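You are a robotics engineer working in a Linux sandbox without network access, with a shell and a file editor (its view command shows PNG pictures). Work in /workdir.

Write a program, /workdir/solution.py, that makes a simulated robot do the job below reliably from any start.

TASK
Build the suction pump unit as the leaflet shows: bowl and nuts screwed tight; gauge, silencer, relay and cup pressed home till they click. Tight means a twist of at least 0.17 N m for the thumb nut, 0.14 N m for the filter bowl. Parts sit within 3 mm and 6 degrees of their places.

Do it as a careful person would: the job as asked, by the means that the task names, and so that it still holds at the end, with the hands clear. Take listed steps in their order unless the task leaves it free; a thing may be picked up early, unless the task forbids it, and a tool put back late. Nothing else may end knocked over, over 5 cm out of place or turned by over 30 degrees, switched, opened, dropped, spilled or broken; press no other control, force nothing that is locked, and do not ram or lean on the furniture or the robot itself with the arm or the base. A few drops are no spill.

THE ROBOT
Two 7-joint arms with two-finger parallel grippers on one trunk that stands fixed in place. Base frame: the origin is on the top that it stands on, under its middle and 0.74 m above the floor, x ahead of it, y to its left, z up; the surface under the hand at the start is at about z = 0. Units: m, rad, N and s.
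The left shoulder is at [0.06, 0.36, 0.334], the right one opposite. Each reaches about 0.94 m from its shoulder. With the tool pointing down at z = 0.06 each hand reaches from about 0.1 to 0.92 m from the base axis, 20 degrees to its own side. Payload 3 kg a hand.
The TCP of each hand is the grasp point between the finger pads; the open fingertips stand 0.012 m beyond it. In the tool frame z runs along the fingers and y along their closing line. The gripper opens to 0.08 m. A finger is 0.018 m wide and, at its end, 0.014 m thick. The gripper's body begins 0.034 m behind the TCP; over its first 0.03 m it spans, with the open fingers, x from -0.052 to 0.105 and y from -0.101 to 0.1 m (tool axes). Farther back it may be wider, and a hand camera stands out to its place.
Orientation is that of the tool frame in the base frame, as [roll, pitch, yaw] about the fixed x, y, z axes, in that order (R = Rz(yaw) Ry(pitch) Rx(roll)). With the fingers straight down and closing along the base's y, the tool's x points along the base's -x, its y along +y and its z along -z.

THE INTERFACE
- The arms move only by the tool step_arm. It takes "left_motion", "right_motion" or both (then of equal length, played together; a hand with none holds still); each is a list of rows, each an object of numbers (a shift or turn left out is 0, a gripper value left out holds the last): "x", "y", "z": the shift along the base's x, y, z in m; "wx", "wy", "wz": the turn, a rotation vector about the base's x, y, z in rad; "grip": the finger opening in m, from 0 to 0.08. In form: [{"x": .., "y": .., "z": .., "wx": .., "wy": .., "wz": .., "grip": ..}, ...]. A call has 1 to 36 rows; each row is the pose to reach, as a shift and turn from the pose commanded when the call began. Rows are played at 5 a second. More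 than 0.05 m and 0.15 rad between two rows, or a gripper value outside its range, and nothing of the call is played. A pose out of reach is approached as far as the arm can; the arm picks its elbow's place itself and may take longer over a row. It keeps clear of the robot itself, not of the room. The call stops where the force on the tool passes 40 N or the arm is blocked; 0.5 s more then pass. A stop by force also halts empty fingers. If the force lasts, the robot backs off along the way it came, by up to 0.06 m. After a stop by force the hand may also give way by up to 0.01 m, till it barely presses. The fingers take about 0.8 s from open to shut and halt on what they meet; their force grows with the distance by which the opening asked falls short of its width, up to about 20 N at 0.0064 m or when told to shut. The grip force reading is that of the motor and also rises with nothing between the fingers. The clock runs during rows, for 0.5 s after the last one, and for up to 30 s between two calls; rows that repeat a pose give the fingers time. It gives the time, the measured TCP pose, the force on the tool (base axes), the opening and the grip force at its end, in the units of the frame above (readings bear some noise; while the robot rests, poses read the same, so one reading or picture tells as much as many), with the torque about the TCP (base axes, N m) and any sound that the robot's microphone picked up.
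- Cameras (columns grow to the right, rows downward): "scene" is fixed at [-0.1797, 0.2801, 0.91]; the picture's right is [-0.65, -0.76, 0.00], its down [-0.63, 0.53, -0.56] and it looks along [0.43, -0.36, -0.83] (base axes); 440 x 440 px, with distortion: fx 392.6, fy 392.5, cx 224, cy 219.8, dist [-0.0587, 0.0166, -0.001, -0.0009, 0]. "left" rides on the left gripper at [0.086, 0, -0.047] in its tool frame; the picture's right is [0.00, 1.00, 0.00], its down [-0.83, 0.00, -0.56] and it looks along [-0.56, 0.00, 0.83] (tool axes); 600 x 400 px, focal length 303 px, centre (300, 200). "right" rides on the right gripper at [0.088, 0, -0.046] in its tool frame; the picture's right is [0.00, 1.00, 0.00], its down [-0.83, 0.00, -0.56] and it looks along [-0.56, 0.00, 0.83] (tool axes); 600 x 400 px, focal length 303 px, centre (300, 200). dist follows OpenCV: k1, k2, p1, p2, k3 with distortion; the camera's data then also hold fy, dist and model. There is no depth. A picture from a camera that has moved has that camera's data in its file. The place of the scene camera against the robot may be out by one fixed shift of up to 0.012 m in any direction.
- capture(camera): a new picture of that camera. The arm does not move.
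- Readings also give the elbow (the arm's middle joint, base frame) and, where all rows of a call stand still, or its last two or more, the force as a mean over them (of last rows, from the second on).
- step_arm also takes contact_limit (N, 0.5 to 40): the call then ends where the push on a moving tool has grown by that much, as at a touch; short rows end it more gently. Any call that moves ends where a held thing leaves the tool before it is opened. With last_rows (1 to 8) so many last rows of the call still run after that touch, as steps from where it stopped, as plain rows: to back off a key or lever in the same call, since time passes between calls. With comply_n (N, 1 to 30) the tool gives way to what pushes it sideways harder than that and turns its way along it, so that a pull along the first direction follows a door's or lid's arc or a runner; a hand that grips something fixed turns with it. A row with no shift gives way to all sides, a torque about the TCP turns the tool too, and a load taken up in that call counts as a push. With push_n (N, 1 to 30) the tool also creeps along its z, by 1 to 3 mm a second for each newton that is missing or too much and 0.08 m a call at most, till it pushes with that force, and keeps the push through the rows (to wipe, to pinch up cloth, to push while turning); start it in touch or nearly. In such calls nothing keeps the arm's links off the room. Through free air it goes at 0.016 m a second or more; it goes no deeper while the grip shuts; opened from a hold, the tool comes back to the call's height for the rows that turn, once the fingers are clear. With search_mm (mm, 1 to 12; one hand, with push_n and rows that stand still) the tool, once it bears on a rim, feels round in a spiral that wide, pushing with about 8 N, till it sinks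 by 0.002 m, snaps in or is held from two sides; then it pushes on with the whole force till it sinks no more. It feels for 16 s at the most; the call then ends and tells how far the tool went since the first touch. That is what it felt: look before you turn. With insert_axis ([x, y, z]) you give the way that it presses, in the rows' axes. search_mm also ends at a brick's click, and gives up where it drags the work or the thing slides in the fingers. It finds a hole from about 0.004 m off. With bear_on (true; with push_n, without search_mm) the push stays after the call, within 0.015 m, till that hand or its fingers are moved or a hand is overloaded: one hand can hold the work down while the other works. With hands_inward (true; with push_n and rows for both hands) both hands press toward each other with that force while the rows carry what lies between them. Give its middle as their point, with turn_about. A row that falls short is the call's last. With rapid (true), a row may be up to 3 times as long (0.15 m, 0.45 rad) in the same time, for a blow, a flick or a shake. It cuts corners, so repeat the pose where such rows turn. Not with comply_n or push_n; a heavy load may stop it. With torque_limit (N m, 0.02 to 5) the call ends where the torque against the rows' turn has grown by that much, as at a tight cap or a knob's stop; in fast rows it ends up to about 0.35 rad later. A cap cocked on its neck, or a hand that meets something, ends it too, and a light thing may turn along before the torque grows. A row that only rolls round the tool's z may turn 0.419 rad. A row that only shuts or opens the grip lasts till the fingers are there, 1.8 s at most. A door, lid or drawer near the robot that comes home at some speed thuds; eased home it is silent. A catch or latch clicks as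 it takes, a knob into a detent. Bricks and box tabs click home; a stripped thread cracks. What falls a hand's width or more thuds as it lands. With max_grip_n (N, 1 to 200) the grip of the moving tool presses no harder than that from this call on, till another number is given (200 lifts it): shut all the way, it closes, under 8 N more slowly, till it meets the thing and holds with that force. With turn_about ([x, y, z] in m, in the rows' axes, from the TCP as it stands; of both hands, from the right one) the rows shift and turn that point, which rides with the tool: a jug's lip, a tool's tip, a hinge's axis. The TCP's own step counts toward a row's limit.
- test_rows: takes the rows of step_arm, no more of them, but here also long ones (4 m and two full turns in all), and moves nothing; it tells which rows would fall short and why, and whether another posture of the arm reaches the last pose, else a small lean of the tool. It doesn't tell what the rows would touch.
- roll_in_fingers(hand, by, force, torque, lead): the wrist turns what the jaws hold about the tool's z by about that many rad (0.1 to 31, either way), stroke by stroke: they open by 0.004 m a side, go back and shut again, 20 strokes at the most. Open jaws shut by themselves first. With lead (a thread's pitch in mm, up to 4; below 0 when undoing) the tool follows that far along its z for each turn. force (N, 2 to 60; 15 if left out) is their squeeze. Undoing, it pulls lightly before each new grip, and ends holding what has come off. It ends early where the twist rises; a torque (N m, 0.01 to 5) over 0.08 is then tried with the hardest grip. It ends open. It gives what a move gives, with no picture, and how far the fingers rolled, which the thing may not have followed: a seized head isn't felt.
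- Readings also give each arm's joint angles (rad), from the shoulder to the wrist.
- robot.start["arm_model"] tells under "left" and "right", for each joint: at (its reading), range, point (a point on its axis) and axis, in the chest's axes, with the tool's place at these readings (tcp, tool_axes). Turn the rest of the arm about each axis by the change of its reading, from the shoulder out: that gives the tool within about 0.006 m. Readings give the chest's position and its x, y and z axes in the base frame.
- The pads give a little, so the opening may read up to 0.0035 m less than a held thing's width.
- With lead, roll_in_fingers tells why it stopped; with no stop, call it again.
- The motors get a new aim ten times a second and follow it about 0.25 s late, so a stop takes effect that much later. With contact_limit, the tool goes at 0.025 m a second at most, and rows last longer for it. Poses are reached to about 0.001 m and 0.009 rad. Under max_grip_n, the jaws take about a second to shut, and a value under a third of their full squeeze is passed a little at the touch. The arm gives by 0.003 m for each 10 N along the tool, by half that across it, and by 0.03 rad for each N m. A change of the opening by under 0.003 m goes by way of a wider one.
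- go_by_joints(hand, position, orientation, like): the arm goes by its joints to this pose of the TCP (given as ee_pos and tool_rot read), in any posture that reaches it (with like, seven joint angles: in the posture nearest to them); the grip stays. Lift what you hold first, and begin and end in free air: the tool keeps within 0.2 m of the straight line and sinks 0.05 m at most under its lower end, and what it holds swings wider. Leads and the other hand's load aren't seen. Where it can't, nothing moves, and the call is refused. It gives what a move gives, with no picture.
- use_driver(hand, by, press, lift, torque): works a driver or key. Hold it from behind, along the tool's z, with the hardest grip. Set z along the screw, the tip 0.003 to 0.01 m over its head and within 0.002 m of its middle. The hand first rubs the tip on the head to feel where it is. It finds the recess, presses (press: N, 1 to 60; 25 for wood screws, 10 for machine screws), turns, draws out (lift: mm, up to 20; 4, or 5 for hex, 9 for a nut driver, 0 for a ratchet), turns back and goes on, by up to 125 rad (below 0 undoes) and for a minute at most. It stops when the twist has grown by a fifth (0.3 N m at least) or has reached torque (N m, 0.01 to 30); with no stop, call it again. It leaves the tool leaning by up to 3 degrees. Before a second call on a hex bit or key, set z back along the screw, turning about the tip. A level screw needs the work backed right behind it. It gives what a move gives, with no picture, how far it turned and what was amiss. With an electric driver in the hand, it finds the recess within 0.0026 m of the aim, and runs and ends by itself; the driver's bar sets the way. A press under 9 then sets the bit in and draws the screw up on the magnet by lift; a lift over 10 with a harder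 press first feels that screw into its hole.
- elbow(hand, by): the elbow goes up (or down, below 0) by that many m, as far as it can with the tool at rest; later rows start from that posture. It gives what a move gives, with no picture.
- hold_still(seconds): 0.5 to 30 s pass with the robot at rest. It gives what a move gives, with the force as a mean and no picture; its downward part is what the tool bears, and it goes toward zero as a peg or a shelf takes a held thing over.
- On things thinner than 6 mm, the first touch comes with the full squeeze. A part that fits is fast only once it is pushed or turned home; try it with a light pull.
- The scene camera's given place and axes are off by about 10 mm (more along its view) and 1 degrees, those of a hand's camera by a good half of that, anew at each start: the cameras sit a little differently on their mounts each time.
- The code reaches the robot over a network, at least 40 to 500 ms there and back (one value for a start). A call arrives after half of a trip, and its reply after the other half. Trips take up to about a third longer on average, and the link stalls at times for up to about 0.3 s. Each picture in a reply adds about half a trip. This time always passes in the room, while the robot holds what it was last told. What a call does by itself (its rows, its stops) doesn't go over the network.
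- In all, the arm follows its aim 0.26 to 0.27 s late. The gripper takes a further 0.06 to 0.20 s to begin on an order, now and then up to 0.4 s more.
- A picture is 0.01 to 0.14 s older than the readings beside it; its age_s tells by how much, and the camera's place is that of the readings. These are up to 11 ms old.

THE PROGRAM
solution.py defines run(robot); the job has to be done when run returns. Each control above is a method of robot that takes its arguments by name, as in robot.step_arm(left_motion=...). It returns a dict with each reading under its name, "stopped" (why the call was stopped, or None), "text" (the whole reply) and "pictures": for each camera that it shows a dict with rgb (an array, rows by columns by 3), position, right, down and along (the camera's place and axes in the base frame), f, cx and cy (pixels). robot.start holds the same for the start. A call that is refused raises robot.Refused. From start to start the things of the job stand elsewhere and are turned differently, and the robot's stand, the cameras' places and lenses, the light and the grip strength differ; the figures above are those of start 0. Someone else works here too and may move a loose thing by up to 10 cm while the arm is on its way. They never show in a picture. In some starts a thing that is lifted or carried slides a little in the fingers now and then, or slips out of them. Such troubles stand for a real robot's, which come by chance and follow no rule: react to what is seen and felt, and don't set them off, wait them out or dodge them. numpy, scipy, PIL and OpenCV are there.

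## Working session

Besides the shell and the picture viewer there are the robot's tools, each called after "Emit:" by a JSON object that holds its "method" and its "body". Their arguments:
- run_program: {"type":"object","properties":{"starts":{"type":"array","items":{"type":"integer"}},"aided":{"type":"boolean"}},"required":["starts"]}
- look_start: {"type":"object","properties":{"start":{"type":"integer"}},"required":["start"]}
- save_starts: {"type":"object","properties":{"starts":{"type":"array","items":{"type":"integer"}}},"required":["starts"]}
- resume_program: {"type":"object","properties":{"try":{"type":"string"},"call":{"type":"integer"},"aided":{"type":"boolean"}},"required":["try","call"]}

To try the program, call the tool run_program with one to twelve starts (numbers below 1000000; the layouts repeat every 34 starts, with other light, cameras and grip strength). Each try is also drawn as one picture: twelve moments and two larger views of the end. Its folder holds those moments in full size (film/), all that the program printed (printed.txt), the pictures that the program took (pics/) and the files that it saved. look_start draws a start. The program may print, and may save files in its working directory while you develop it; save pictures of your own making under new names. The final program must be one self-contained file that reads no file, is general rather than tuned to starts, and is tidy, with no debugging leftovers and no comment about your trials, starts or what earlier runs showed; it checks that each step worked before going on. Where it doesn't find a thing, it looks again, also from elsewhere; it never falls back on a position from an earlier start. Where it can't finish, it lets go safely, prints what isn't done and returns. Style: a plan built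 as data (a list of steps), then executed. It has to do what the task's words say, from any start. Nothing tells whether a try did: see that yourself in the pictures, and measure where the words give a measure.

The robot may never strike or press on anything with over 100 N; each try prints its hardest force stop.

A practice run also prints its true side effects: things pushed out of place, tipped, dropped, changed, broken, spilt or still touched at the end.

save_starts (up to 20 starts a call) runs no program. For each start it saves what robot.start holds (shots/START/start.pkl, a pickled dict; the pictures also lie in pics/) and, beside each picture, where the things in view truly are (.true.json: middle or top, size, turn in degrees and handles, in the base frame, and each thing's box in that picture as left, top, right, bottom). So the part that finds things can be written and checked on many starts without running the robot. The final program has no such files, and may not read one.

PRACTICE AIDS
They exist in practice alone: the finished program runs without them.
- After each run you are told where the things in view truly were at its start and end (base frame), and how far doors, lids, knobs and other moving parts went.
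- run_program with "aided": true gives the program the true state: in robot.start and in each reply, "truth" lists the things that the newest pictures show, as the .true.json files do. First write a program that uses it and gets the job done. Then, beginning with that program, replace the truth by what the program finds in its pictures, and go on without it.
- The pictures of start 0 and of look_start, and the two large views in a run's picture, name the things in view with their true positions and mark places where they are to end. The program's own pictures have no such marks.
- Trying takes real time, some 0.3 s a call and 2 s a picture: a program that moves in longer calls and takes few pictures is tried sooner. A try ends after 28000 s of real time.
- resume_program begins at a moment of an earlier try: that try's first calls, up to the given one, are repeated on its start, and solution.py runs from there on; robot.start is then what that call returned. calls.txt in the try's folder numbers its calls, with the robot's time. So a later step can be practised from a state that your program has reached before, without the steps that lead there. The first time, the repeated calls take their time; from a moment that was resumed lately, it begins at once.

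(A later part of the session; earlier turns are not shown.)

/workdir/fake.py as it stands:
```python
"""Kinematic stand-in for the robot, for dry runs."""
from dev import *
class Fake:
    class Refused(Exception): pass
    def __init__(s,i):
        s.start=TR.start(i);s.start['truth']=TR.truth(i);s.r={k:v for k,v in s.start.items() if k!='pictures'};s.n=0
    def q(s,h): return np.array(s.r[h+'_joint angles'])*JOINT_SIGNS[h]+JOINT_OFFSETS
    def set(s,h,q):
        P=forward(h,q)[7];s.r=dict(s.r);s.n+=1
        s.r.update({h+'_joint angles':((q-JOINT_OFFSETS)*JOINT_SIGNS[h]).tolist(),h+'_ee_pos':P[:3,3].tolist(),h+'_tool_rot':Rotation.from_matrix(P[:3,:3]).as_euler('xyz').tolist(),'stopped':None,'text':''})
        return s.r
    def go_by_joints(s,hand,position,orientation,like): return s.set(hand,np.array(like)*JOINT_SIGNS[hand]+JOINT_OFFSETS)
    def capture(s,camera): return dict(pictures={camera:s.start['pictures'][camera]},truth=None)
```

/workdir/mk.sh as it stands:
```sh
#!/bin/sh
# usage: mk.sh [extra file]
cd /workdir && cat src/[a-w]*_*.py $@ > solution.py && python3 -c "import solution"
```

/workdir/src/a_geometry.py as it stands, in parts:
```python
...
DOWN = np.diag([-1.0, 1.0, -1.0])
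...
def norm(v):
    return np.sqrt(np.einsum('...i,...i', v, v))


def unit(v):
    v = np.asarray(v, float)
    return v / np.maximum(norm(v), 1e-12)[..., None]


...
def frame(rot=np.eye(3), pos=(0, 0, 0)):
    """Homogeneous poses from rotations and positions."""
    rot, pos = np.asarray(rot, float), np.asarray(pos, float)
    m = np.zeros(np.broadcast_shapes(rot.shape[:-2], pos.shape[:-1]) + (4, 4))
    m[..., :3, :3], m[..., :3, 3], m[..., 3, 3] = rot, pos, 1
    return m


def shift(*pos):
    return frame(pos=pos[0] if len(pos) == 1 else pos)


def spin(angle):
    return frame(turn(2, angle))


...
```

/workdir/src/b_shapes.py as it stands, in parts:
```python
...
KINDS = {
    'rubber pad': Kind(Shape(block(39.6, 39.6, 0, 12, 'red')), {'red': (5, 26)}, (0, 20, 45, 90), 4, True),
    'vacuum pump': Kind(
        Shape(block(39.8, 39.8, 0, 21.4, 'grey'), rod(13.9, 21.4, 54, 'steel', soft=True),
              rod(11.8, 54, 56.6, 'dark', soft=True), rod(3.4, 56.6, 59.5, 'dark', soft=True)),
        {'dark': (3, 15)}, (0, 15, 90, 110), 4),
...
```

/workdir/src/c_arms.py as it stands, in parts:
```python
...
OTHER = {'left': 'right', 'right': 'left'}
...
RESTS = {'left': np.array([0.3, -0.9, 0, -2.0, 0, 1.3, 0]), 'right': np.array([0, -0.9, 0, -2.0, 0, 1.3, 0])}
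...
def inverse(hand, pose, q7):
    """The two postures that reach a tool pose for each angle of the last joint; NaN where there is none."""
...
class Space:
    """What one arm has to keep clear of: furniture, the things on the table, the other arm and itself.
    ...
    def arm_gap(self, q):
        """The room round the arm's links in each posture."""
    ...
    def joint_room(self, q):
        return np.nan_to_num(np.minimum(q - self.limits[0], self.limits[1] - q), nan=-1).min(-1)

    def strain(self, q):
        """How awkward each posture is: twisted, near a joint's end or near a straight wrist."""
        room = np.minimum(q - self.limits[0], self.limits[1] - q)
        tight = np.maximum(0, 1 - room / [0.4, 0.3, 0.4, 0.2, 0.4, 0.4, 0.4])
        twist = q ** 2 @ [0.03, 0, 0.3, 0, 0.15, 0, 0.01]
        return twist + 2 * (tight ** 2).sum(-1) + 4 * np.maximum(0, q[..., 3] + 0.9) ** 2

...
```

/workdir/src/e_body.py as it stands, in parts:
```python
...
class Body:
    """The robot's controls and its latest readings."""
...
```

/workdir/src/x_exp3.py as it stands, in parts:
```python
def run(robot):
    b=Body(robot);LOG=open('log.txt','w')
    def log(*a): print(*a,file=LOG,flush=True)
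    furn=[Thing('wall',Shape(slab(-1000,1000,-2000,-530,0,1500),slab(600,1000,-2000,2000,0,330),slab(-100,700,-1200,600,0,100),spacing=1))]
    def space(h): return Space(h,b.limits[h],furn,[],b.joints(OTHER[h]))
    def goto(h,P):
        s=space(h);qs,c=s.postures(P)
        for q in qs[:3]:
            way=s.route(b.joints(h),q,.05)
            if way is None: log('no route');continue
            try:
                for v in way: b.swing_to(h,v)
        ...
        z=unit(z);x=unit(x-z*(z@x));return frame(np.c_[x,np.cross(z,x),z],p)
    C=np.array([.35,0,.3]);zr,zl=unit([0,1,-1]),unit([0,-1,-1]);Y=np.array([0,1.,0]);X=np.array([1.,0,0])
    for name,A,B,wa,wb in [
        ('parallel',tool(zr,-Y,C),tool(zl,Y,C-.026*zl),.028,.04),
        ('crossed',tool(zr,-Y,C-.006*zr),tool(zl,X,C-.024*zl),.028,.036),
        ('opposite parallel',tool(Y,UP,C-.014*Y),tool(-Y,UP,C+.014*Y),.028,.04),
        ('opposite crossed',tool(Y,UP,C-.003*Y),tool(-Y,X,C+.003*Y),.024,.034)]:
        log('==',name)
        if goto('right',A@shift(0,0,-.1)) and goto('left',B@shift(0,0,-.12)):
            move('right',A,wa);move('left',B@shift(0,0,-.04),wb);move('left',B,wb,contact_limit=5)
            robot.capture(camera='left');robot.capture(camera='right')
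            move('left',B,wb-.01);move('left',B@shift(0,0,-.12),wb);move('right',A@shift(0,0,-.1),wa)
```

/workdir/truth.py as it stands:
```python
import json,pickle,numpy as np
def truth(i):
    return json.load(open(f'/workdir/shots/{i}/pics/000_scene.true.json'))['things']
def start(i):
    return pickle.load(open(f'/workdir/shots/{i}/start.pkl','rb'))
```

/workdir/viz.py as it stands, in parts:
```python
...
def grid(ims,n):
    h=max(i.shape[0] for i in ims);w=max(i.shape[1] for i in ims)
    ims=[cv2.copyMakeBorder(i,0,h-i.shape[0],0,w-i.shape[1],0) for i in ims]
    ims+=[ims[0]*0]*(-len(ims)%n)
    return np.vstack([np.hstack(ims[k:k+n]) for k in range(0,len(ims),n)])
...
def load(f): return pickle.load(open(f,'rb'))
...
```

Emit:
{"method": "run_program", "body": {"starts": [0], "aided": true}}

```text
start 0: the program ran to its end; ended at 0 s after 0 calls; force stops 0; side effects: none; picture: runs/013_start0/film.png
truly, at the start (base frame, m): pump chassis middle [0.261, -0.126, 0.041], turned -86.0 degrees; rubber pad middle [0.021, 0.151, 0.006], turned 150.0 degrees; vacuum pump middle [0.106, 0.16, 0.03], turned -146.0 degrees; clamp plate middle [0.385, 0.128, 0.023], turned -88.0 degrees; filter element middle [0.366, -0.443, 0.009], turned -2.0 degrees; valve coil middle [0.292, -0.369, 0.023], turned 57.0 degrees; thumb nut middle [0.325, 0.113, 0.015], turned -98.0 degrees; thumb nut middle [0.28, 0.083, 0.015], turned 155.0 degrees; thumb nut middle [0.256, 0.277, 0.007], turned -77.0 degrees; filter bowl middle [0.109, -0.144, 0.024], turned -139.0 degrees; vacuum gauge middle [0.418, -0.301, 0.014], turned -41.0 degrees; bronze silencer middle [0.168, -0.449, 0.008], turned 123.0 degrees; relay middle [0.422, -0.102, 0.016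], turned 37.0 degrees; suction cup middle [0.387, -0.497, 0.014], turned -135.0 degrees; leaflet middle [0.596, -0.185, 0.154], turned -88.0 degrees; small parts board middle [0.285, -0.345, 0.014], turned -90.0 degrees
truly, at the end (base frame, m): pump chassis middle [0.261, -0.126, 0.041], turned -86.0 degrees; rubber pad middle [0.021, 0.151, 0.006], turned 150.0 degrees; vacuum pump middle [0.106, 0.16, 0.03], turned -146.0 degrees; clamp plate middle [0.385, 0.128, 0.023], turned -88.0 degrees; filter element middle [0.366, -0.443, 0.009], turned -2.0 degrees; valve coil middle [0.292, -0.369, 0.023], turned 57.0 degrees; thumb nut middle [0.325, 0.113, 0.015], turned -98.0 degrees; thumb nut middle [0.28, 0.083, 0.015], turned 155.0 degrees; thumb nut middle [0.256, 0.277, 0.007], turned -77.0 degrees; filter bowl middle [0.109, -0.144, 0.024], turned -139.0 degrees; vacuum gauge middle [0.418, -0.301, 0.014], turned -41.0 degrees; bronze silencer middle [0.168, -0.449, 0.008], turned 123.0 degrees; relay middle [0.422, -0.102, 0.016], turned 37.0 degrees; suction cup middle [0.387, -0.497, 0.014], turned -135.0 degrees; leaflet middle [0.596, -0.185, 0.154], turned -88.0 degrees; small parts board middle [0.285, -0.345, 0.014], turned -90.0 degrees
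```

```bash
cd /workdir; cat runs/013_start0/log.txt; cat > t18.py <<'E'
from dev import *
st=TR.start(0)
class R: start=st
b=Body(R);print(b.limits['left'],b.limits['right'])
def tool(z,x,p):
    z=unit(z);x=unit(x-z*(z@x));return frame(np.c_[x,np.cross(z,x),z],p)
C=np.array([.35,0,.3]);zr,zl=unit([0,1,-1]),unit([0,-1,-1]);Y=np.array([0,1.,0]);X=np.array([1.,0,0])
for h,z in (('right',zr),('left',zl),('right',Y),('left',-Y)):
  for a in range(0,360,45):
    P=tool(z,X,C)@spin(np.radians(a))@shift(0,0,-.1)
    q=inverse(h,P,np.arange(-3,3,.06)).reshape(-1,7);s=Space(h,b.limits[h],[],[],RESTS[OTHER[h]])
    q=q[s.joint_room(q)>.04]
    print(h,z,P[:3,0],len(q),(q[s.strain(q).argmin()],s.strain(q).min().round(2),s.arm_gap(q).max().round(3)) if len(q) else '')
E
python3 t18.py
```

```text
== parallel
cannot right 0
== crossed
cannot right 0
== opposite parallel
cannot right 0
== opposite crossed
cannot right 0
[[-2.862 -1.728 -2.862 -3.037 -2.862  0.017 -2.077]
 [ 2.862  1.728  2.862 -0.105  2.862  3.718  3.648]] [[-2.862 -1.728 -2.862 -3.037 -2.862  0.017 -3.648]
 [ 2.862  1.728  2.862 -0.105  2.862  3.718  2.077]]
right [ 0.     0.707 -0.707] [1. 0. 0.] 45 (array([ 0.995, -0.708, -0.345, -2.779,  0.666,  2.521, -2.94 ]), np.float64(0.22), np.float64(0.095))
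right [ 0.     0.707 -0.707] [ 0.707 -0.5   -0.5  ] 54 (array([ 0.987, -0.706, -0.337, -2.778,  0.673,  2.518, -2.16 ]), np.float64(0.18), np.float64(0.105))
right [ 0.     0.707 -0.707] [ 0.    -0.707 -0.707] 54 (array([ 0.884, -0.683, -0.24 , -2.768,  0.767,  2.473, -1.44 ]), np.float64(0.15), np.float64(0.103))
right [ 0.     0.707 -0.707] [-0.707 -0.5   -0.5  ] 54 (array([ 0.874, -0.682, -0.231, -2.767,  0.775,  2.469, -0.66 ]), np.float64(0.13), np.float64(0.103))
right [ 0.     0.707 -0.707] [-1. -0. -0.] 53 (array([ 0.865, -0.68 , -0.223, -2.766,  0.783,  2.465,  0.12 ]), np.float64(0.13), np.float64(0.104))
right [ 0.     0.707 -0.707] [-0.707  0.5    0.5  ] 45 (array([ 0.855, -0.678, -0.214, -2.765,  0.791,  2.46 ,  0.9  ]), np.float64(0.14), np.float64(0.104))
right [ 0.     0.707 -0.707] [-0.     0.707  0.707] 21 (array([ 0.845, -0.677, -0.204, -2.764,  0.798,  2.456,  1.68 ]), np.float64(0.16), np.float64(0.104))
right [ 0.     0.707 -0.707] [0.707 0.5   0.5  ] 20 (array([ 1.53 , -1.029, -0.949, -2.806, -0.362,  2.609, -3.   ]), np.float64(0.45), np.float64(0.093))
left [ 0.    -0.707 -0.707] [1. 0. 0.] 44 (array([-0.995, -0.708,  0.345, -2.779, -0.666,  2.521,  2.94 ]), np.float64(0.22), np.float64(0.102))
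left [ 0.    -0.707 -0.707] [ 0.707 -0.5    0.5  ] 18 (array([-1.561, -1.065,  0.984, -2.8  ,  0.446,  2.591,  2.94 ]), np.float64(0.48), np.float64(0.102))
left [ 0.    -0.707 -0.707] [ 0.    -0.707  0.707] 21 (array([-0.845, -0.677,  0.204, -2.764, -0.798,  2.456, -1.68 ]), np.float64(0.16), np.float64(0.099))
left [ 0.    -0.707 -0.707] [-0.707 -0.5    0.5  ] 45 (array([-0.855, -0.678,  0.214, -2.765, -0.791,  2.46 , -0.9  ]), np.float64(0.14), np.float64(0.099))
left [ 0.    -0.707 -0.707] [-1. -0.  0.] 53 (array([-0.865, -0.68 ,  0.223, -2.766, -0.783,  2.465, -0.12 ]), np.float64(0.13), np.float64(0.101))
left [ 0.    -0.707 -0.707] [-0.707  0.5   -0.5  ] 54 (array([-0.874, -0.682,  0.231, -2.767, -0.775,  2.469,  0.66 ]), np.float64(0.13), np.float64(0.101))
left [ 0.    -0.707 -0.707] [-0.     0.707 -0.707] 54 (array([-0.884, -0.683,  0.24 , -2.768, -0.767,  2.473,  1.44 ]), np.float64(0.15), np.float64(0.101))
left [ 0.    -0.707 -0.707] [ 0.707  0.5   -0.5  ] 54 (array([-0.987, -0.706,  0.337, -2.778, -0.673,  2.518,  2.16 ]), np.float64(0.18), np.float64(0.102))
right [0. 1. 0.] [1. 0. 0.] 26 (array([-1.252,  1.401,  1.258, -2.563, -2.453,  3.545, -0.9  ]), np.float64(2.08), np.float64(0.11))
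right [0. 1. 0.] [ 0.707  0.    -0.707] 32 (array([-1.251,  1.399,  1.257, -2.564, -2.448,  3.546, -0.12 ]), np.float64(2.07), np.float64(0.11))
right [0. 1. 0.] [ 0.  0. -1.] 59 (array([-0.19 , -0.347,  0.405, -2.916,  1.805,  1.558, -2.58 ]), np.float64(0.91), np.float64(0.109))
right [0. 1. 0.] [-0.707  0.    -0.707] 55 (array([-0.109, -0.336,  0.323, -2.914,  1.793,  1.585, -1.8  ]), np.float64(0.85), np.float64(0.11))
right [0. 1. 0.] [-1.  0. -0.] 33 (array([-0.018, -0.327,  0.231, -2.913,  1.781,  1.614, -1.02 ]), np.float64(0.79), np.float64(0.104))
right [0. 1. 0.] [-0.707  0.     0.707] 33 (array([ 0.084, -0.321,  0.13 , -2.912,  1.769,  1.644, -0.24 ]), np.float64(0.75), np.float64(0.109))
right [0. 1. 0.] [-0.  0.  1.] 53 (array([ 0.195, -0.318,  0.018, -2.91 ,  1.756,  1.676,  0.54 ]), np.float64(0.74), np.float64(0.104))
right [0. 1. 0.] [0.707 0.    0.707] 53 (array([ 0.315, -0.319, -0.102, -2.909,  1.742,  1.711,  1.32 ]), np.float64(0.74), np.float64(0.11))
left [-0. -1. -0.] [1. 0. 0.] 26 (array([ 1.252,  1.401, -1.258, -2.563,  2.453,  3.545,  0.9  ]), np.float64(2.08), np.float64(0.111))
left [-0. -1. -0.] [0.707 0.    0.707] 53 (array([-0.315, -0.319,  0.102, -2.909, -1.742,  1.711, -1.32 ]), np.float64(0.74), np.float64(0.111))
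left [-0. -1. -0.] [0. 0. 1.] 53 (array([-0.195, -0.318, -0.018, -2.91 , -1.756,  1.676, -0.54 ]), np.float64(0.74), np.float64(0.109))
left [-0. -1. -0.] [-0.707  0.     0.707] 31 (array([-0.084, -0.321, -0.13 , -2.912, -1.769,  1.644,  0.24 ]), np.float64(0.75), np.float64(0.109))
left [-0. -1. -0.] [-1.  0.  0.] 33 (array([ 0.018, -0.327, -0.231, -2.913, -1.781,  1.614,  1.02 ]), np.float64(0.79), np.float64(0.111))
left [-0. -1. -0.] [-0.707  0.    -0.707] 55 (array([ 0.109, -0.336, -0.323, -2.914, -1.793,  1.585,  1.8  ]), np.float64(0.85), np.float64(0.111))
left [-0. -1. -0.] [-0.  0. -1.] 59 (array([ 0.19 , -0.347, -0.405, -2.916, -1.805,  1.558,  2.58 ]), np.float64(0.91), np.float64(0.104))
left [-0. -1. -0.] [ 0.707  0.    -0.707] 28 (array([ 1.251,  1.399, -1.257, -2.564,  2.448,  3.546,  0.12 ]), np.float64(2.07), np.float64(0.111))
```

```bash
cd /workdir; sed -i 's/slab(-100,700,-1200,600,0,100)/slab(-100,700,-1200,600,0,50)/; s/slab(600,1000,-2000,2000,0,330)/slab(660,1000,-2000,2000,0,330)/; s/C=np.array(\[.35,0,.3\])/C=np.array([.45,0.05,.36])/' src/x_exp3.py; ./mk.sh src/x_exp3.py; cat > t19.py <<'E'
from fake import *
exec(open('src/x_exp3.py').read())
class F(Fake):
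    def test_rows(s,**k): return dict(text='')
    def step_arm(s,**k): return s.r
run(F(9));print(open('log.txt').read())
E
python3 t19.py | cut -c1-100 | grep -v miss
```

```text
== parallel
cannot right 0
== crossed
cannot right 0
== opposite parallel
cannot right 0
== opposite crossed
cannot right 0
```

```bash
cd /workdir; python3 - <<'E'
s=open('src/x_exp3.py').read()
s=s.replace("        if goto('right',A@","        goto('left',frame(DOWN,(.35,.45,.35)))\n        if goto('right',A@")
open('src/x_exp3.py','w').write(s)
E
./mk.sh src/x_exp3.py; python3 t19.py | cut -c1-100 | grep -v miss
```

```text
== parallel
== crossed
== opposite parallel
== opposite crossed
<string>:33: UserWarning: Gimbal lock detected. Setting third angle to zero since it is not possible to uniquely determine all angles.
/workdir/src/e_body.py:13: UserWarning: Gimbal lock detected. Setting third angle to zero since it is not possible to uniquely determine all angles.
  reply = getattr(self.robot, control)(**arguments)
```

Emit:
{"method": "run_program", "body": {"starts": [9]}}

```text
start 9: the program ran to its end; ended at 95 s after 68 calls; force stops 0; side effects: none; picture: runs/014_start9/film.png
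truly, at the start (base frame, m): pump chassis middle [0.306, -0.165, 0.041], turned -87.0 degrees; rubber pad middle [0.17, 0.049, 0.006], turned -66.0 degrees; vacuum pump middle [0.201, 0.221, 0.03], turned -103.0 degrees; clamp plate middle [0.43, 0.08, 0.023], turned -90.0 degrees; filter element middle [0.462, -0.499, 0.015], turned -41.0 degrees; valve coil middle [0.394, -0.51, 0.015], turned 24.0 degrees; thumb nut middle [0.478, -0.075, 0.007], turned -123.0 degrees; thumb nut middle [0.535, 0.14, 0.007], turned -170.0 degrees; thumb nut middle [0.172, -0.2, 0.007], turned -28.0 degrees; filter bowl middle [0.468, -0.341, 0.024], turned 162.0 degrees; vacuum gauge middle [0.177, -0.135, 0.021], turned -154.0 degrees; bronze silencer middle [0.168, -0.441, 0.022], turned 27.0 degrees; relay middle [0.47, -0.225, 0.016], turned 5.0 degrees; suction cup middle [0.216, -0.33, 0.022], turned 28.0 degrees; leaflet middle [0.631, -0.263, 0.154], turned -93.0 degrees; large parts board middle [0.345, 0.08, 0.01], turned -90.0 degrees
truly, at the end (base frame, m): pump chassis middle [0.306, -0.165, 0.041], turned -87.0 degrees; rubber pad middle [0.17, 0.049, 0.006], turned -66.0 degrees; vacuum pump middle [0.201, 0.221, 0.03], turned -103.0 degrees; clamp plate middle [0.43, 0.08, 0.023], turned -90.0 degrees; filter element middle [0.462, -0.499, 0.015], turned -41.0 degrees; valve coil middle [0.394, -0.51, 0.015], turned 24.0 degrees; thumb nut middle [0.478, -0.075, 0.007], turned -123.0 degrees; thumb nut middle [0.172, -0.2, 0.007], turned -28.0 degrees; filter bowl middle [0.468, -0.341, 0.024], turned 162.0 degrees; vacuum gauge middle [0.177, -0.135, 0.021], turned -154.0 degrees; bronze silencer middle [0.168, -0.441, 0.022], turned 27.0 degrees; relay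 middle [0.47, -0.225, 0.016], turned 5.0 degrees; suction cup middle [0.216, -0.33, 0.022], turned 28.0 degrees; red plug middle [0.41, 0.274, 0.008], turned -90.0 degrees; leaflet middle [0.631, -0.263, 0.154], turned -93.0 degrees; large parts board middle [0.345, 0.08, 0.01], turned -90.0 degrees
solution.py:1188: UserWarning: Gimbal lock detected. Setting third angle to zero since it is not possible to uniquely determine all angles.
  if goto('right',A@shift(0,0,-.1)) and goto('left',B@shift(0,0,-.12)):
```

```bash
cd /workdir; cut -c1-420 runs/014_start9/log.txt; python3 - <<'E'
import cv2,glob
from viz import grid
f=sorted(glob.glob('runs/014_start9/pics/*.png'));print(f)
cv2.imwrite('pics/a.png',grid([cv2.resize(cv2.imread(x),None,fx=.6,fy=.6) for x in f[3:]],4))
E
```

```text
== parallel
right miss [ 0.4 -0.1 -0.8] [ 0.3 -0.1 -0.3] TEST every row is in reach | None | []
left miss [0.7 1.  0.4] [ 0.2  0.1 -0.2] TEST every row is in reach | None | []
left miss [-0.6 -0.9 -0.5] [-0.4  0.5  0.7] TEST every row is in reach | None | []
left miss [-0.7  0.8 -0.5] [ 0.5 -1.  -0.2] TEST every row is in reach | None | []
left miss [ 0.6 -0.7  1.8] [ 0.4 -0.3  0.2] TEST every row is in reach | None | []
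right miss [-0.9  0.  -0.4] [-0.3  1.3 -0.3] TEST every row is in reach | None | []
== crossed
right miss [-0.4 -0.5 -0.7] [-0.2  0.1  0. ] TEST every row is in reach | None | []
left miss [ 0.3 -0.3  0.9] [ 1.1  0.  -1.1] TEST every row is in reach | None | []
left miss [-0.6  0.3 -1. ] [ 0.  -0.1  0.7] TEST every row is in reach | None | []
left miss [ 0.1 -0.3 -0.9] [ 0.  -0.4  0.9] TEST every row is in reach | None | []
left miss [0.9 0.1 1.7] [-0.3  0.3 -0.3] TEST every row is in reach | None | []
right miss [0.2 1.2 0.2] [ 0.8  0.7 -0.1] TEST every row is in reach | None | []
== opposite parallel
right miss [-0.3 -0.2  0.4] [-1.3  0.1  0.3] TEST every row is in reach | None | []
left miss [-0.7 -0.1 -0.1] [ 0.2 -0.3 -0.2] TEST every row is in reach | None | []
left miss [ 0.8  0.3 -0.3] [0.4 0.1 0.4] TEST every row is in reach | None | []
left miss [0.6 0.3 0.1] [ 0.7 -0.5  0. ] TEST every row is in reach | None | []
left miss [-1.9 -0.5  0.6] [-0.2  0.6 -1.4] TEST every row is in reach | None | []
right miss [-1.1  0.6 -1.4] [-0.8 -0.4  0.5] TEST every row is in reach | None | []
== opposite crossed
right miss [-0.3  0.3  0. ] [-0.9  0.1  0.3] TEST every row is in reach | None | []
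left miss [ 1.  -1.8 -1. ] [0.4 0.4 0.1] TEST every row is in reach | None | []
left miss [-2.   1.9  0.9] [-1.2  0.1  0.2] TEST every row is in reach | None | []
left miss [ 0.8 -0.3  0. ] [ 0.6 -0.1  0.2] TEST every row is in reach | None | []
left miss [ 0.3  0.2 -0.6] [ 0.5 -0.1 -0.6] TEST every row is in reach | None | []
right miss [ 1.  -0.6  1.8] [ 0.2 -0.5 -0.5] TEST every row is in reach | None | []
['runs/014_start9/pics/000_left.png', 'runs/014_start9/pics/000_right.png', 'runs/014_start9/pics/000_scene.png', 'runs/014_start9/pics/012_left.png', 'runs/014_start9/pics/013_right.png', 'runs/014_start9/pics/033_left.png', 'runs/014_start9/pics/034_right.png', 'runs/014_start9/pics/054_left.png', 'runs/014_start9/pics/055_right.png', 'runs/014_start9/pics/075_left.png', 'runs/014_start9/pics/076_right.png']
```

View /workdir/pics/a.png

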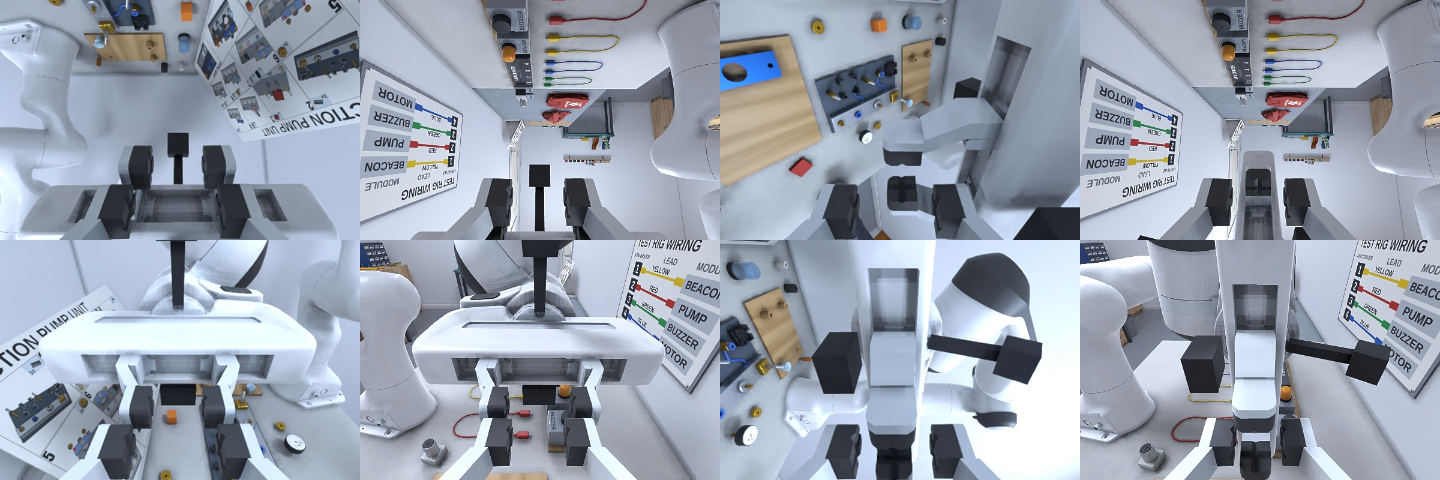

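```bash
cd /workdir; cat > t20.py <<'E'
from dev import *
for i in range(34):
    T={}
    for f in glob.glob(f'shots/{i}/pics/*.true.json'):
        for t in json.load(open(f))['things']:
            if 'size' in t and not any(norm(np.array(u['centre'])-t['centre'])<.01 for u in T.get(t['name'],[])): T.setdefault(t['name'],[]).append(t)
    g=lambda n:'%s(%.2f %.2f %d)'%(n[:2],*T[n][0]['centre'][:2],T[n][0]['yaw']) if n in T else n[:2]+'?'
    print(i,g('pump chassis'),g('large parts board'),g('small parts board'),g('leaflet'),'n',sum(len(T.get(k,[])) for k in KINDS),' '.join('%s%d'%(k.split()[-1][:3],t['tilt']) for k in KINDS for t in T.get(k,[]) if t['tilt']>2))
E
python3 t20.py
```

```text
0 pu(0.26 -0.13 -86) la? sm(0.28 -0.34 -90) le(0.60 -0.18 -88) n 13 ele90 gau54 sil90
1 pu(0.28 -0.19 8) la(0.35 0.07 -89) sm(0.34 -0.40 -90) le(0.65 -0.21 -84) n 12 pum13 gau91 sil90
2 pu(0.32 -0.12 -89) la? sm(0.35 -0.35 -95) le(0.63 -0.10 -97) n 13 
3 pu(0.31 -0.36 -94) la? sm(0.34 -0.59 -90) le? n 13 nut42
4 pu(0.31 -0.12 -97) la? sm? le(0.62 -0.21 -90) n 13 sil90
5 pu(0.24 -0.17 -91) la? sm(0.34 -0.40 -90) le(0.64 -0.07 -84) n 12 pad14 bow90
6 pu(0.31 -0.17 -90) la(0.36 0.07 -90) sm(0.24 -0.40 -97) le(0.63 -0.13 -88) n 12 gau39
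7 pu(0.30 -0.26 -95) la(0.34 -0.02 -90) sm(0.34 -0.49 -90) le(0.63 -0.34 -88) n 12 sil90
8 pu(0.30 -0.27 -93) la? sm(0.34 -0.49 -90) le(0.64 -0.24 -94) n 13 pad10 pum10 coi90
9 pu(0.31 -0.17 -87) la(0.34 0.08 -90) sm? le(0.63 -0.26 -93) n 13 
10 pu(0.31 -0.17 -90) la? sm(0.29 -0.41 -91) le(0.64 -0.23 -91) n 13 pad15 sil90
11 pu(0.30 -0.18 175) la(0.34 0.08 -90) sm(0.36 -0.38 -84) le(0.64 -0.14 -92) n 12 nut48 gau91 sil90
12 pu(0.26 -0.23 -91) la(0.29 0.03 -90) sm? le(0.60 -0.24 -91) n 13 pad16
13 pu(0.31 -0.17 -90) la(0.34 0.08 -90) sm(0.26 -0.40 -91) le(0.63 -0.12 -90) n 12 
14 pu(0.31 -0.27 -90) la(0.34 -0.02 -90) sm(0.34 -0.49 -90) le(0.65 -0.30 -88) n 12 pad16 nut90 sil90 cup84
15 pu(0.31 -0.57 -90) la? sm? le? n 12 
16 pu(0.30 -0.17 -86) la? sm? le(0.62 -0.10 -84) n 13 pad16
17 pu(0.31 -0.17 -90) la? sm(0.34 -0.40 -90) le(0.62 -0.21 -92) n 13 
18 pu(0.28 -0.18 -86) la(0.34 0.08 -90) sm? le(0.65 -0.21 -88) n 13 gau92
19 pu(0.26 -0.22 -90) la? sm(0.31 -0.48 -113) le(0.60 -0.17 -89) n 13 sil90
20 pu(0.28 -0.12 -92) la? sm(0.28 -0.34 -90) le(0.60 -0.04 -94) n 11 
21 pu(0.31 -0.47 -90) la? sm(0.20 -0.70 -83) le? n 13 pum9 nut55 sil90
22 pu(0.27 -0.23 -93) la? sm(0.34 -0.45 -90) le(0.63 -0.30 -94) n 13 bow90
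23 pu(0.31 -0.37 -90) la? sm(0.34 -0.59 -90) le(0.65 -0.40 -91) n 12 
24 pu(0.34 -0.17 -88) la(0.34 0.08 -90) sm(0.34 -0.40 -90) le(0.64 -0.23 -86) n 12 pad19 ele90
25 pu(0.32 -0.48 -88) la? sm? le(0.62 -0.44 -92) n 12 sil90
26 pu(0.26 -0.34 166) la(0.34 -0.12 -90) sm? le? n 13 
27 pu(0.30 -0.17 -95) la? sm? le(0.64 -0.17 -87) n 13 
28 pu(0.31 -0.26 -90) la(0.34 -0.02 -90) sm(0.23 -0.54 -83) le(0.64 -0.39 -93) n 11 rel90
29 pu(0.33 -0.16 -85) la? sm(0.38 -0.39 -91) le(0.63 -0.09 -90) n 13 sil90 rel20
30 pu(0.25 -0.17 -150) la(0.35 0.08 -88) sm(0.36 -0.39 -91) le(0.65 -0.20 -89) n 10 pad12 bow90 rel19
31 pu(0.31 -0.17 -90) la? sm(0.34 -0.40 -90) le(0.63 -0.08 -92) n 13 pum10 nut50 gau54
32 pu(0.31 -0.17 -90) la? sm? le(0.64 -0.13 -89) n 13 rel18
33 pu(0.34 -0.18 -94) la? sm(0.34 -0.40 -90) le(0.64 -0.20 -91) n 13 sil90
```

```bash
cd /workdir; grep -h settle runs/0*/log.txt | head -14 | cut -c1-250; grep -h -B1 -A3 "pop" runs/0*/log.txt | cut -c1-260 | head -12; grep -h -A4 "== bronze\|snap" runs/0*/log.txt | grep -i "snap" | cut -c1-300 | head -3; grep -h -A1 " insert " runs/0*/log.txt | cut -c1-150 | head -24
```

```text
  settle [[1.5, -0.8, 0.3, -3.6, 0.0, -5.8], [-0.5, 0.0, -0.7, -3.6, 2.0, 2.2], [-0.5, 0.1, 0.7, 3.6, -2.0, 2.2], [-0.6, 0.0, -0.3, 4.6, -2.0, 3.2]]
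  settle [[0.2, -1.7, -0.5, 1.6, -0.0, -0.6], [-0.1, 0.9, 0.1, 1.6, -0.0, -0.6], [-0.5, -0.2, 0.5, -6.6, 4.0, 0.4], [-0.3, 0.8, -0.1, 1.6, 0.0, 0.6]]
  settle [[-0.7, -0.7, 0.5, -1.6, 2.0, 0.2], [0.6, 0.6, -0.3, 6.6, -2.0, 0.2], [0.3, -0.7, -0.9, -1.6, 1.0, 0.2], [-0.5, 0.7, 0.3, -1.6, -0.0, 0.2]]
  settle [[-1.1, -2.5, -1.0, 1.6, 2.0, 1.4], [0.1, 0.9, -1.2, -5.6, -8.0, 0.4], [1.1, 0.7, 1.1, 1.6, 2.0, 2.4], [-0.7, 0.4, 0.0, 1.6, 2.0, 2.4]]
  settle [[-1.4, -0.8, -1.6, -1.6, -2.0, 3.4], [0.9, 0.7, 0.6, -0.6, -2.0, 3.4], [-0.1, -0.4, 0.7, -0.6, -2.0, 3.4], [-0.4, 0.4, -0.1, 8.6, -0.0, -6.6]]
  settle [[-0.3, -0.4, 0.8, -1.6, -5.0, -0.4], [0.3, 0.2, 0.0, 3.6, 0.0, 3.6], [0.2, 0.4, 0.1, 3.6, 0.0, 1.6], [-0.3, -0.4, -0.7, -3.6, 2.0, -5.4]]
  settle [[-0.2, -0.0, -0.7, -0.6, 2.0, -1.7], [-0.5, 0.1, 0.4, 1.6, 2.0, -1.8], [0.8, 0.2, 0.8, -1.6, -10.0, 7.2], [-0.4, 0.2, -0.2, 1.6, 2.0, -1.8]]
  settle [[0.2, 0.4, 0.0, -1.6, -0.0, 1.2], [-0.3, -0.2, 0.4, -1.6, -0.0, 1.2], [0.5, 0.2, -0.7, -1.6, -0.0, 0.2], [-0.4, -0.4, 1.0, -1.6, -0.0, 1.2]]
  settle [[-1.1, 0.8, -0.3, 3.6, -4.0, -1.1], [0.1, -0.1, -0.3, -3.6, 2.0, -0.1], [0.3, 0.3, 0.9, -3.6, 2.0, -1.1], [-0.4, -0.0, -0.5, 5.6, -4.0, -2.1]]
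  settle [[-0.1, -0.2, -0.2, 3.6, 5.0, 5.8], [-0.1, 0.2, 0.1, -1.6, -2.0, -3.2], [-0.1, 0.1, 0.0, -1.6, -2.0, -3.2], [-0.1, 0.1, 0.2, -2.6, -2.0, 4.8]]
  settle [[0.1, -0.3, 0.2, -1.6, -1.0, 3.8], [0.1, -0.3, 0.3, 1.6, 5.0, 2.8], [-0.6, 0.5, -0.7, -3.6, -2.0, -3.2], [0.3, -0.4, 0.2, 4.6, -0.0, -0.2]]
  settle [[-0.0, -0.7, -0.9, 0.4, -5.0, -1.6], [0.4, -0.0, -0.1, -0.4, 6.0, -0.6], [0.5, -0.2, 1.1, -0.6, -3.0, 0.4], [0.1, 0.1, -0.4, -0.6, -3.0, 0.4]]
  settle [[0.6, -1.3, -0.2, -0.4, 2.0, 1.9], [0.4, 0.4, -0.1, -0.4, 2.0, -0.1], [-0.5, -0.0, 0.0, -0.4, 2.0, -0.1], [-0.4, 0.2, 0.1, 1.6, -7.0, -0.1]]
  settle [[1.2, -1.1, 0.9, -0.6, -1.0, -1.5], [-0.4, 0.5, 0.6, -0.6, -1.0, -1.5], [-0.5, 0.6, -1.0, -0.6, -1.0, -1.5], [0.2, -0.5, -0.6, -0.6, -1.0, -1.5]]
    truth pushed bronze silencer [53. 42. 15.] yaw -58.0 tilt 0
  push t212 [52.4 41.6 39.5] F [-1.1  0.3  2.1] T [0.02, 0.01, -0.01] op 0.0152 21.1 |  row 10 (right hand): the force on the tool passed its limit at 40 N (the readings are from after the stop) | heard: pop stops so far: 2, the hardest at 40 N {'heard': 'pop'
    truth pushed2 bronze silencer [53. 41. 15.] yaw -57.0 tilt 0
  open t214 [52.1 42.3 39.2] F [-0.5 -0.4 -0.6] T [-0.02, 0.0, -0.02] op 0.0245 0.1 |  | stops so far: 2, the hardest at 40 N {'stops so far': '2, the hardest at 40 N'}
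  up t215 [ 52.   42.  107.5] F [0.  0.4 1.1] T [-0.01, 0.02, -0.01] op 0.0245 0.0 |  | stops so far: 2, the hardest at 40 N {'stops so far': '2, the hardest at 40 N'}
  insert t197 [51.9 41.9 50. ] F [-1.3 -1.5 -1. ] T [0.03, -0.15, -0.01] op 0.0152 20.7 |  row 9 (right hand): TOUCH | heard: snap stops so far: 1, the hardest at 40 N {'heard': 'snap', 'stops so far': '1, the hardest at 40 N', 'stopped in row 9 (right hand)': "the force on the tool changed by as mu
  insert t21 [-50.9  41.1  38.5] F [ 0.5 -1.5 -0.8] T [0.0, -0.03, 0.03] op 0.0395 21.0 | stopped in row 4 (right hand): the force on the tool changed
    truth touch rubber pad [-51.  41.  26.] yaw 180.0 tilt 0 [([0.31, -0.17, 0.041], -90.0)]
--
  insert t48 [-50.3  43.5  66.9] F [ 0.1 -0.1  0.6] T [0.04, -0.02, -0.02] op 0.0279 21.2 | stopped in row 5 (right hand): the force on the tool chang
    truth touch vacuum pump [-50.  43.  21.] yaw 1.0 tilt 0 [([0.31, -0.17, 0.041], -90.0)]
--
  insert t29 [-50.7  42.   61. ] F [ 0.  -0.5 -0.8] T [0.03, 0.0, 0.0] op 0.0275 39.5 | None | left joints allow a turn about the tool's z of: [3.84, 
    truth touch vacuum pump [-50.3  41.9  16. ] yaw -89.0 tilt 0 [([0.318, -0.122, 0.041], -89.0)]
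--
  insert t68 [ 3.4 42.  88.8] F [ 0.1  0.4 -1.2] T [0.01, -0.24, 0.04] op 0.0496 38.6 | stopped in row 7 (right hand): the force on the tool changed b
    truth touch clamp plate [-50.3  41.9  89.5] yaw -89.0 tilt 5 [([0.318, -0.122, 0.041], -89.0)]
--
  insert t123 [-98.2  41.3  91.4] F [ 0.8 -0.2  1.2] T [-0.02, -0.05, -0.01] op 0.0215 38.9 | stopped in row 2 (right hand): the force on the tool cha
    truth touch thumb nut [-99.3  41.7  77.5] yaw 85.0 tilt 0 [([0.318, -0.122, 0.041], -89.0)]
--
  insert t197 [ 0.6 41.5 79.2] F [0.1 0.5 0.5] T [0.0, 0.01, -0.04] op 0.0215 38.8 | stopped in row 6 (right hand): the force on the tool changed by a
    truth touch thumb nut [-0.2 43.  64.5] yaw 10.0 tilt 9 [([0.318, -0.122, 0.041], -89.0)]
--
  insert t410 [ -28.6 -223.8  181.9] F [-0.2 -0.5  0.2] T [0.0, 0.0, 0.03] op 0.0 30.2 | None | left joints allow a turn about the tool's z of: [4.014
    truth touch filter element [ 76.4 139.7   0. ] yaw -180.0 tilt 0 [([0.318, -0.122, 0.041], -89.0)]
--
  insert t463 [135.9 -82.8 201.3] F [1.1 0.1 0.4] T [0.01, 0.0, 0.03] op 0.0001 30.6 | None | left hand out of reach, approached as far as the arm can
    truth touch thumb nut [-0.3 42.  47.5] yaw 10.0 tilt 0 [([0.318, -0.122, 0.041], -89.0)]
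--
```

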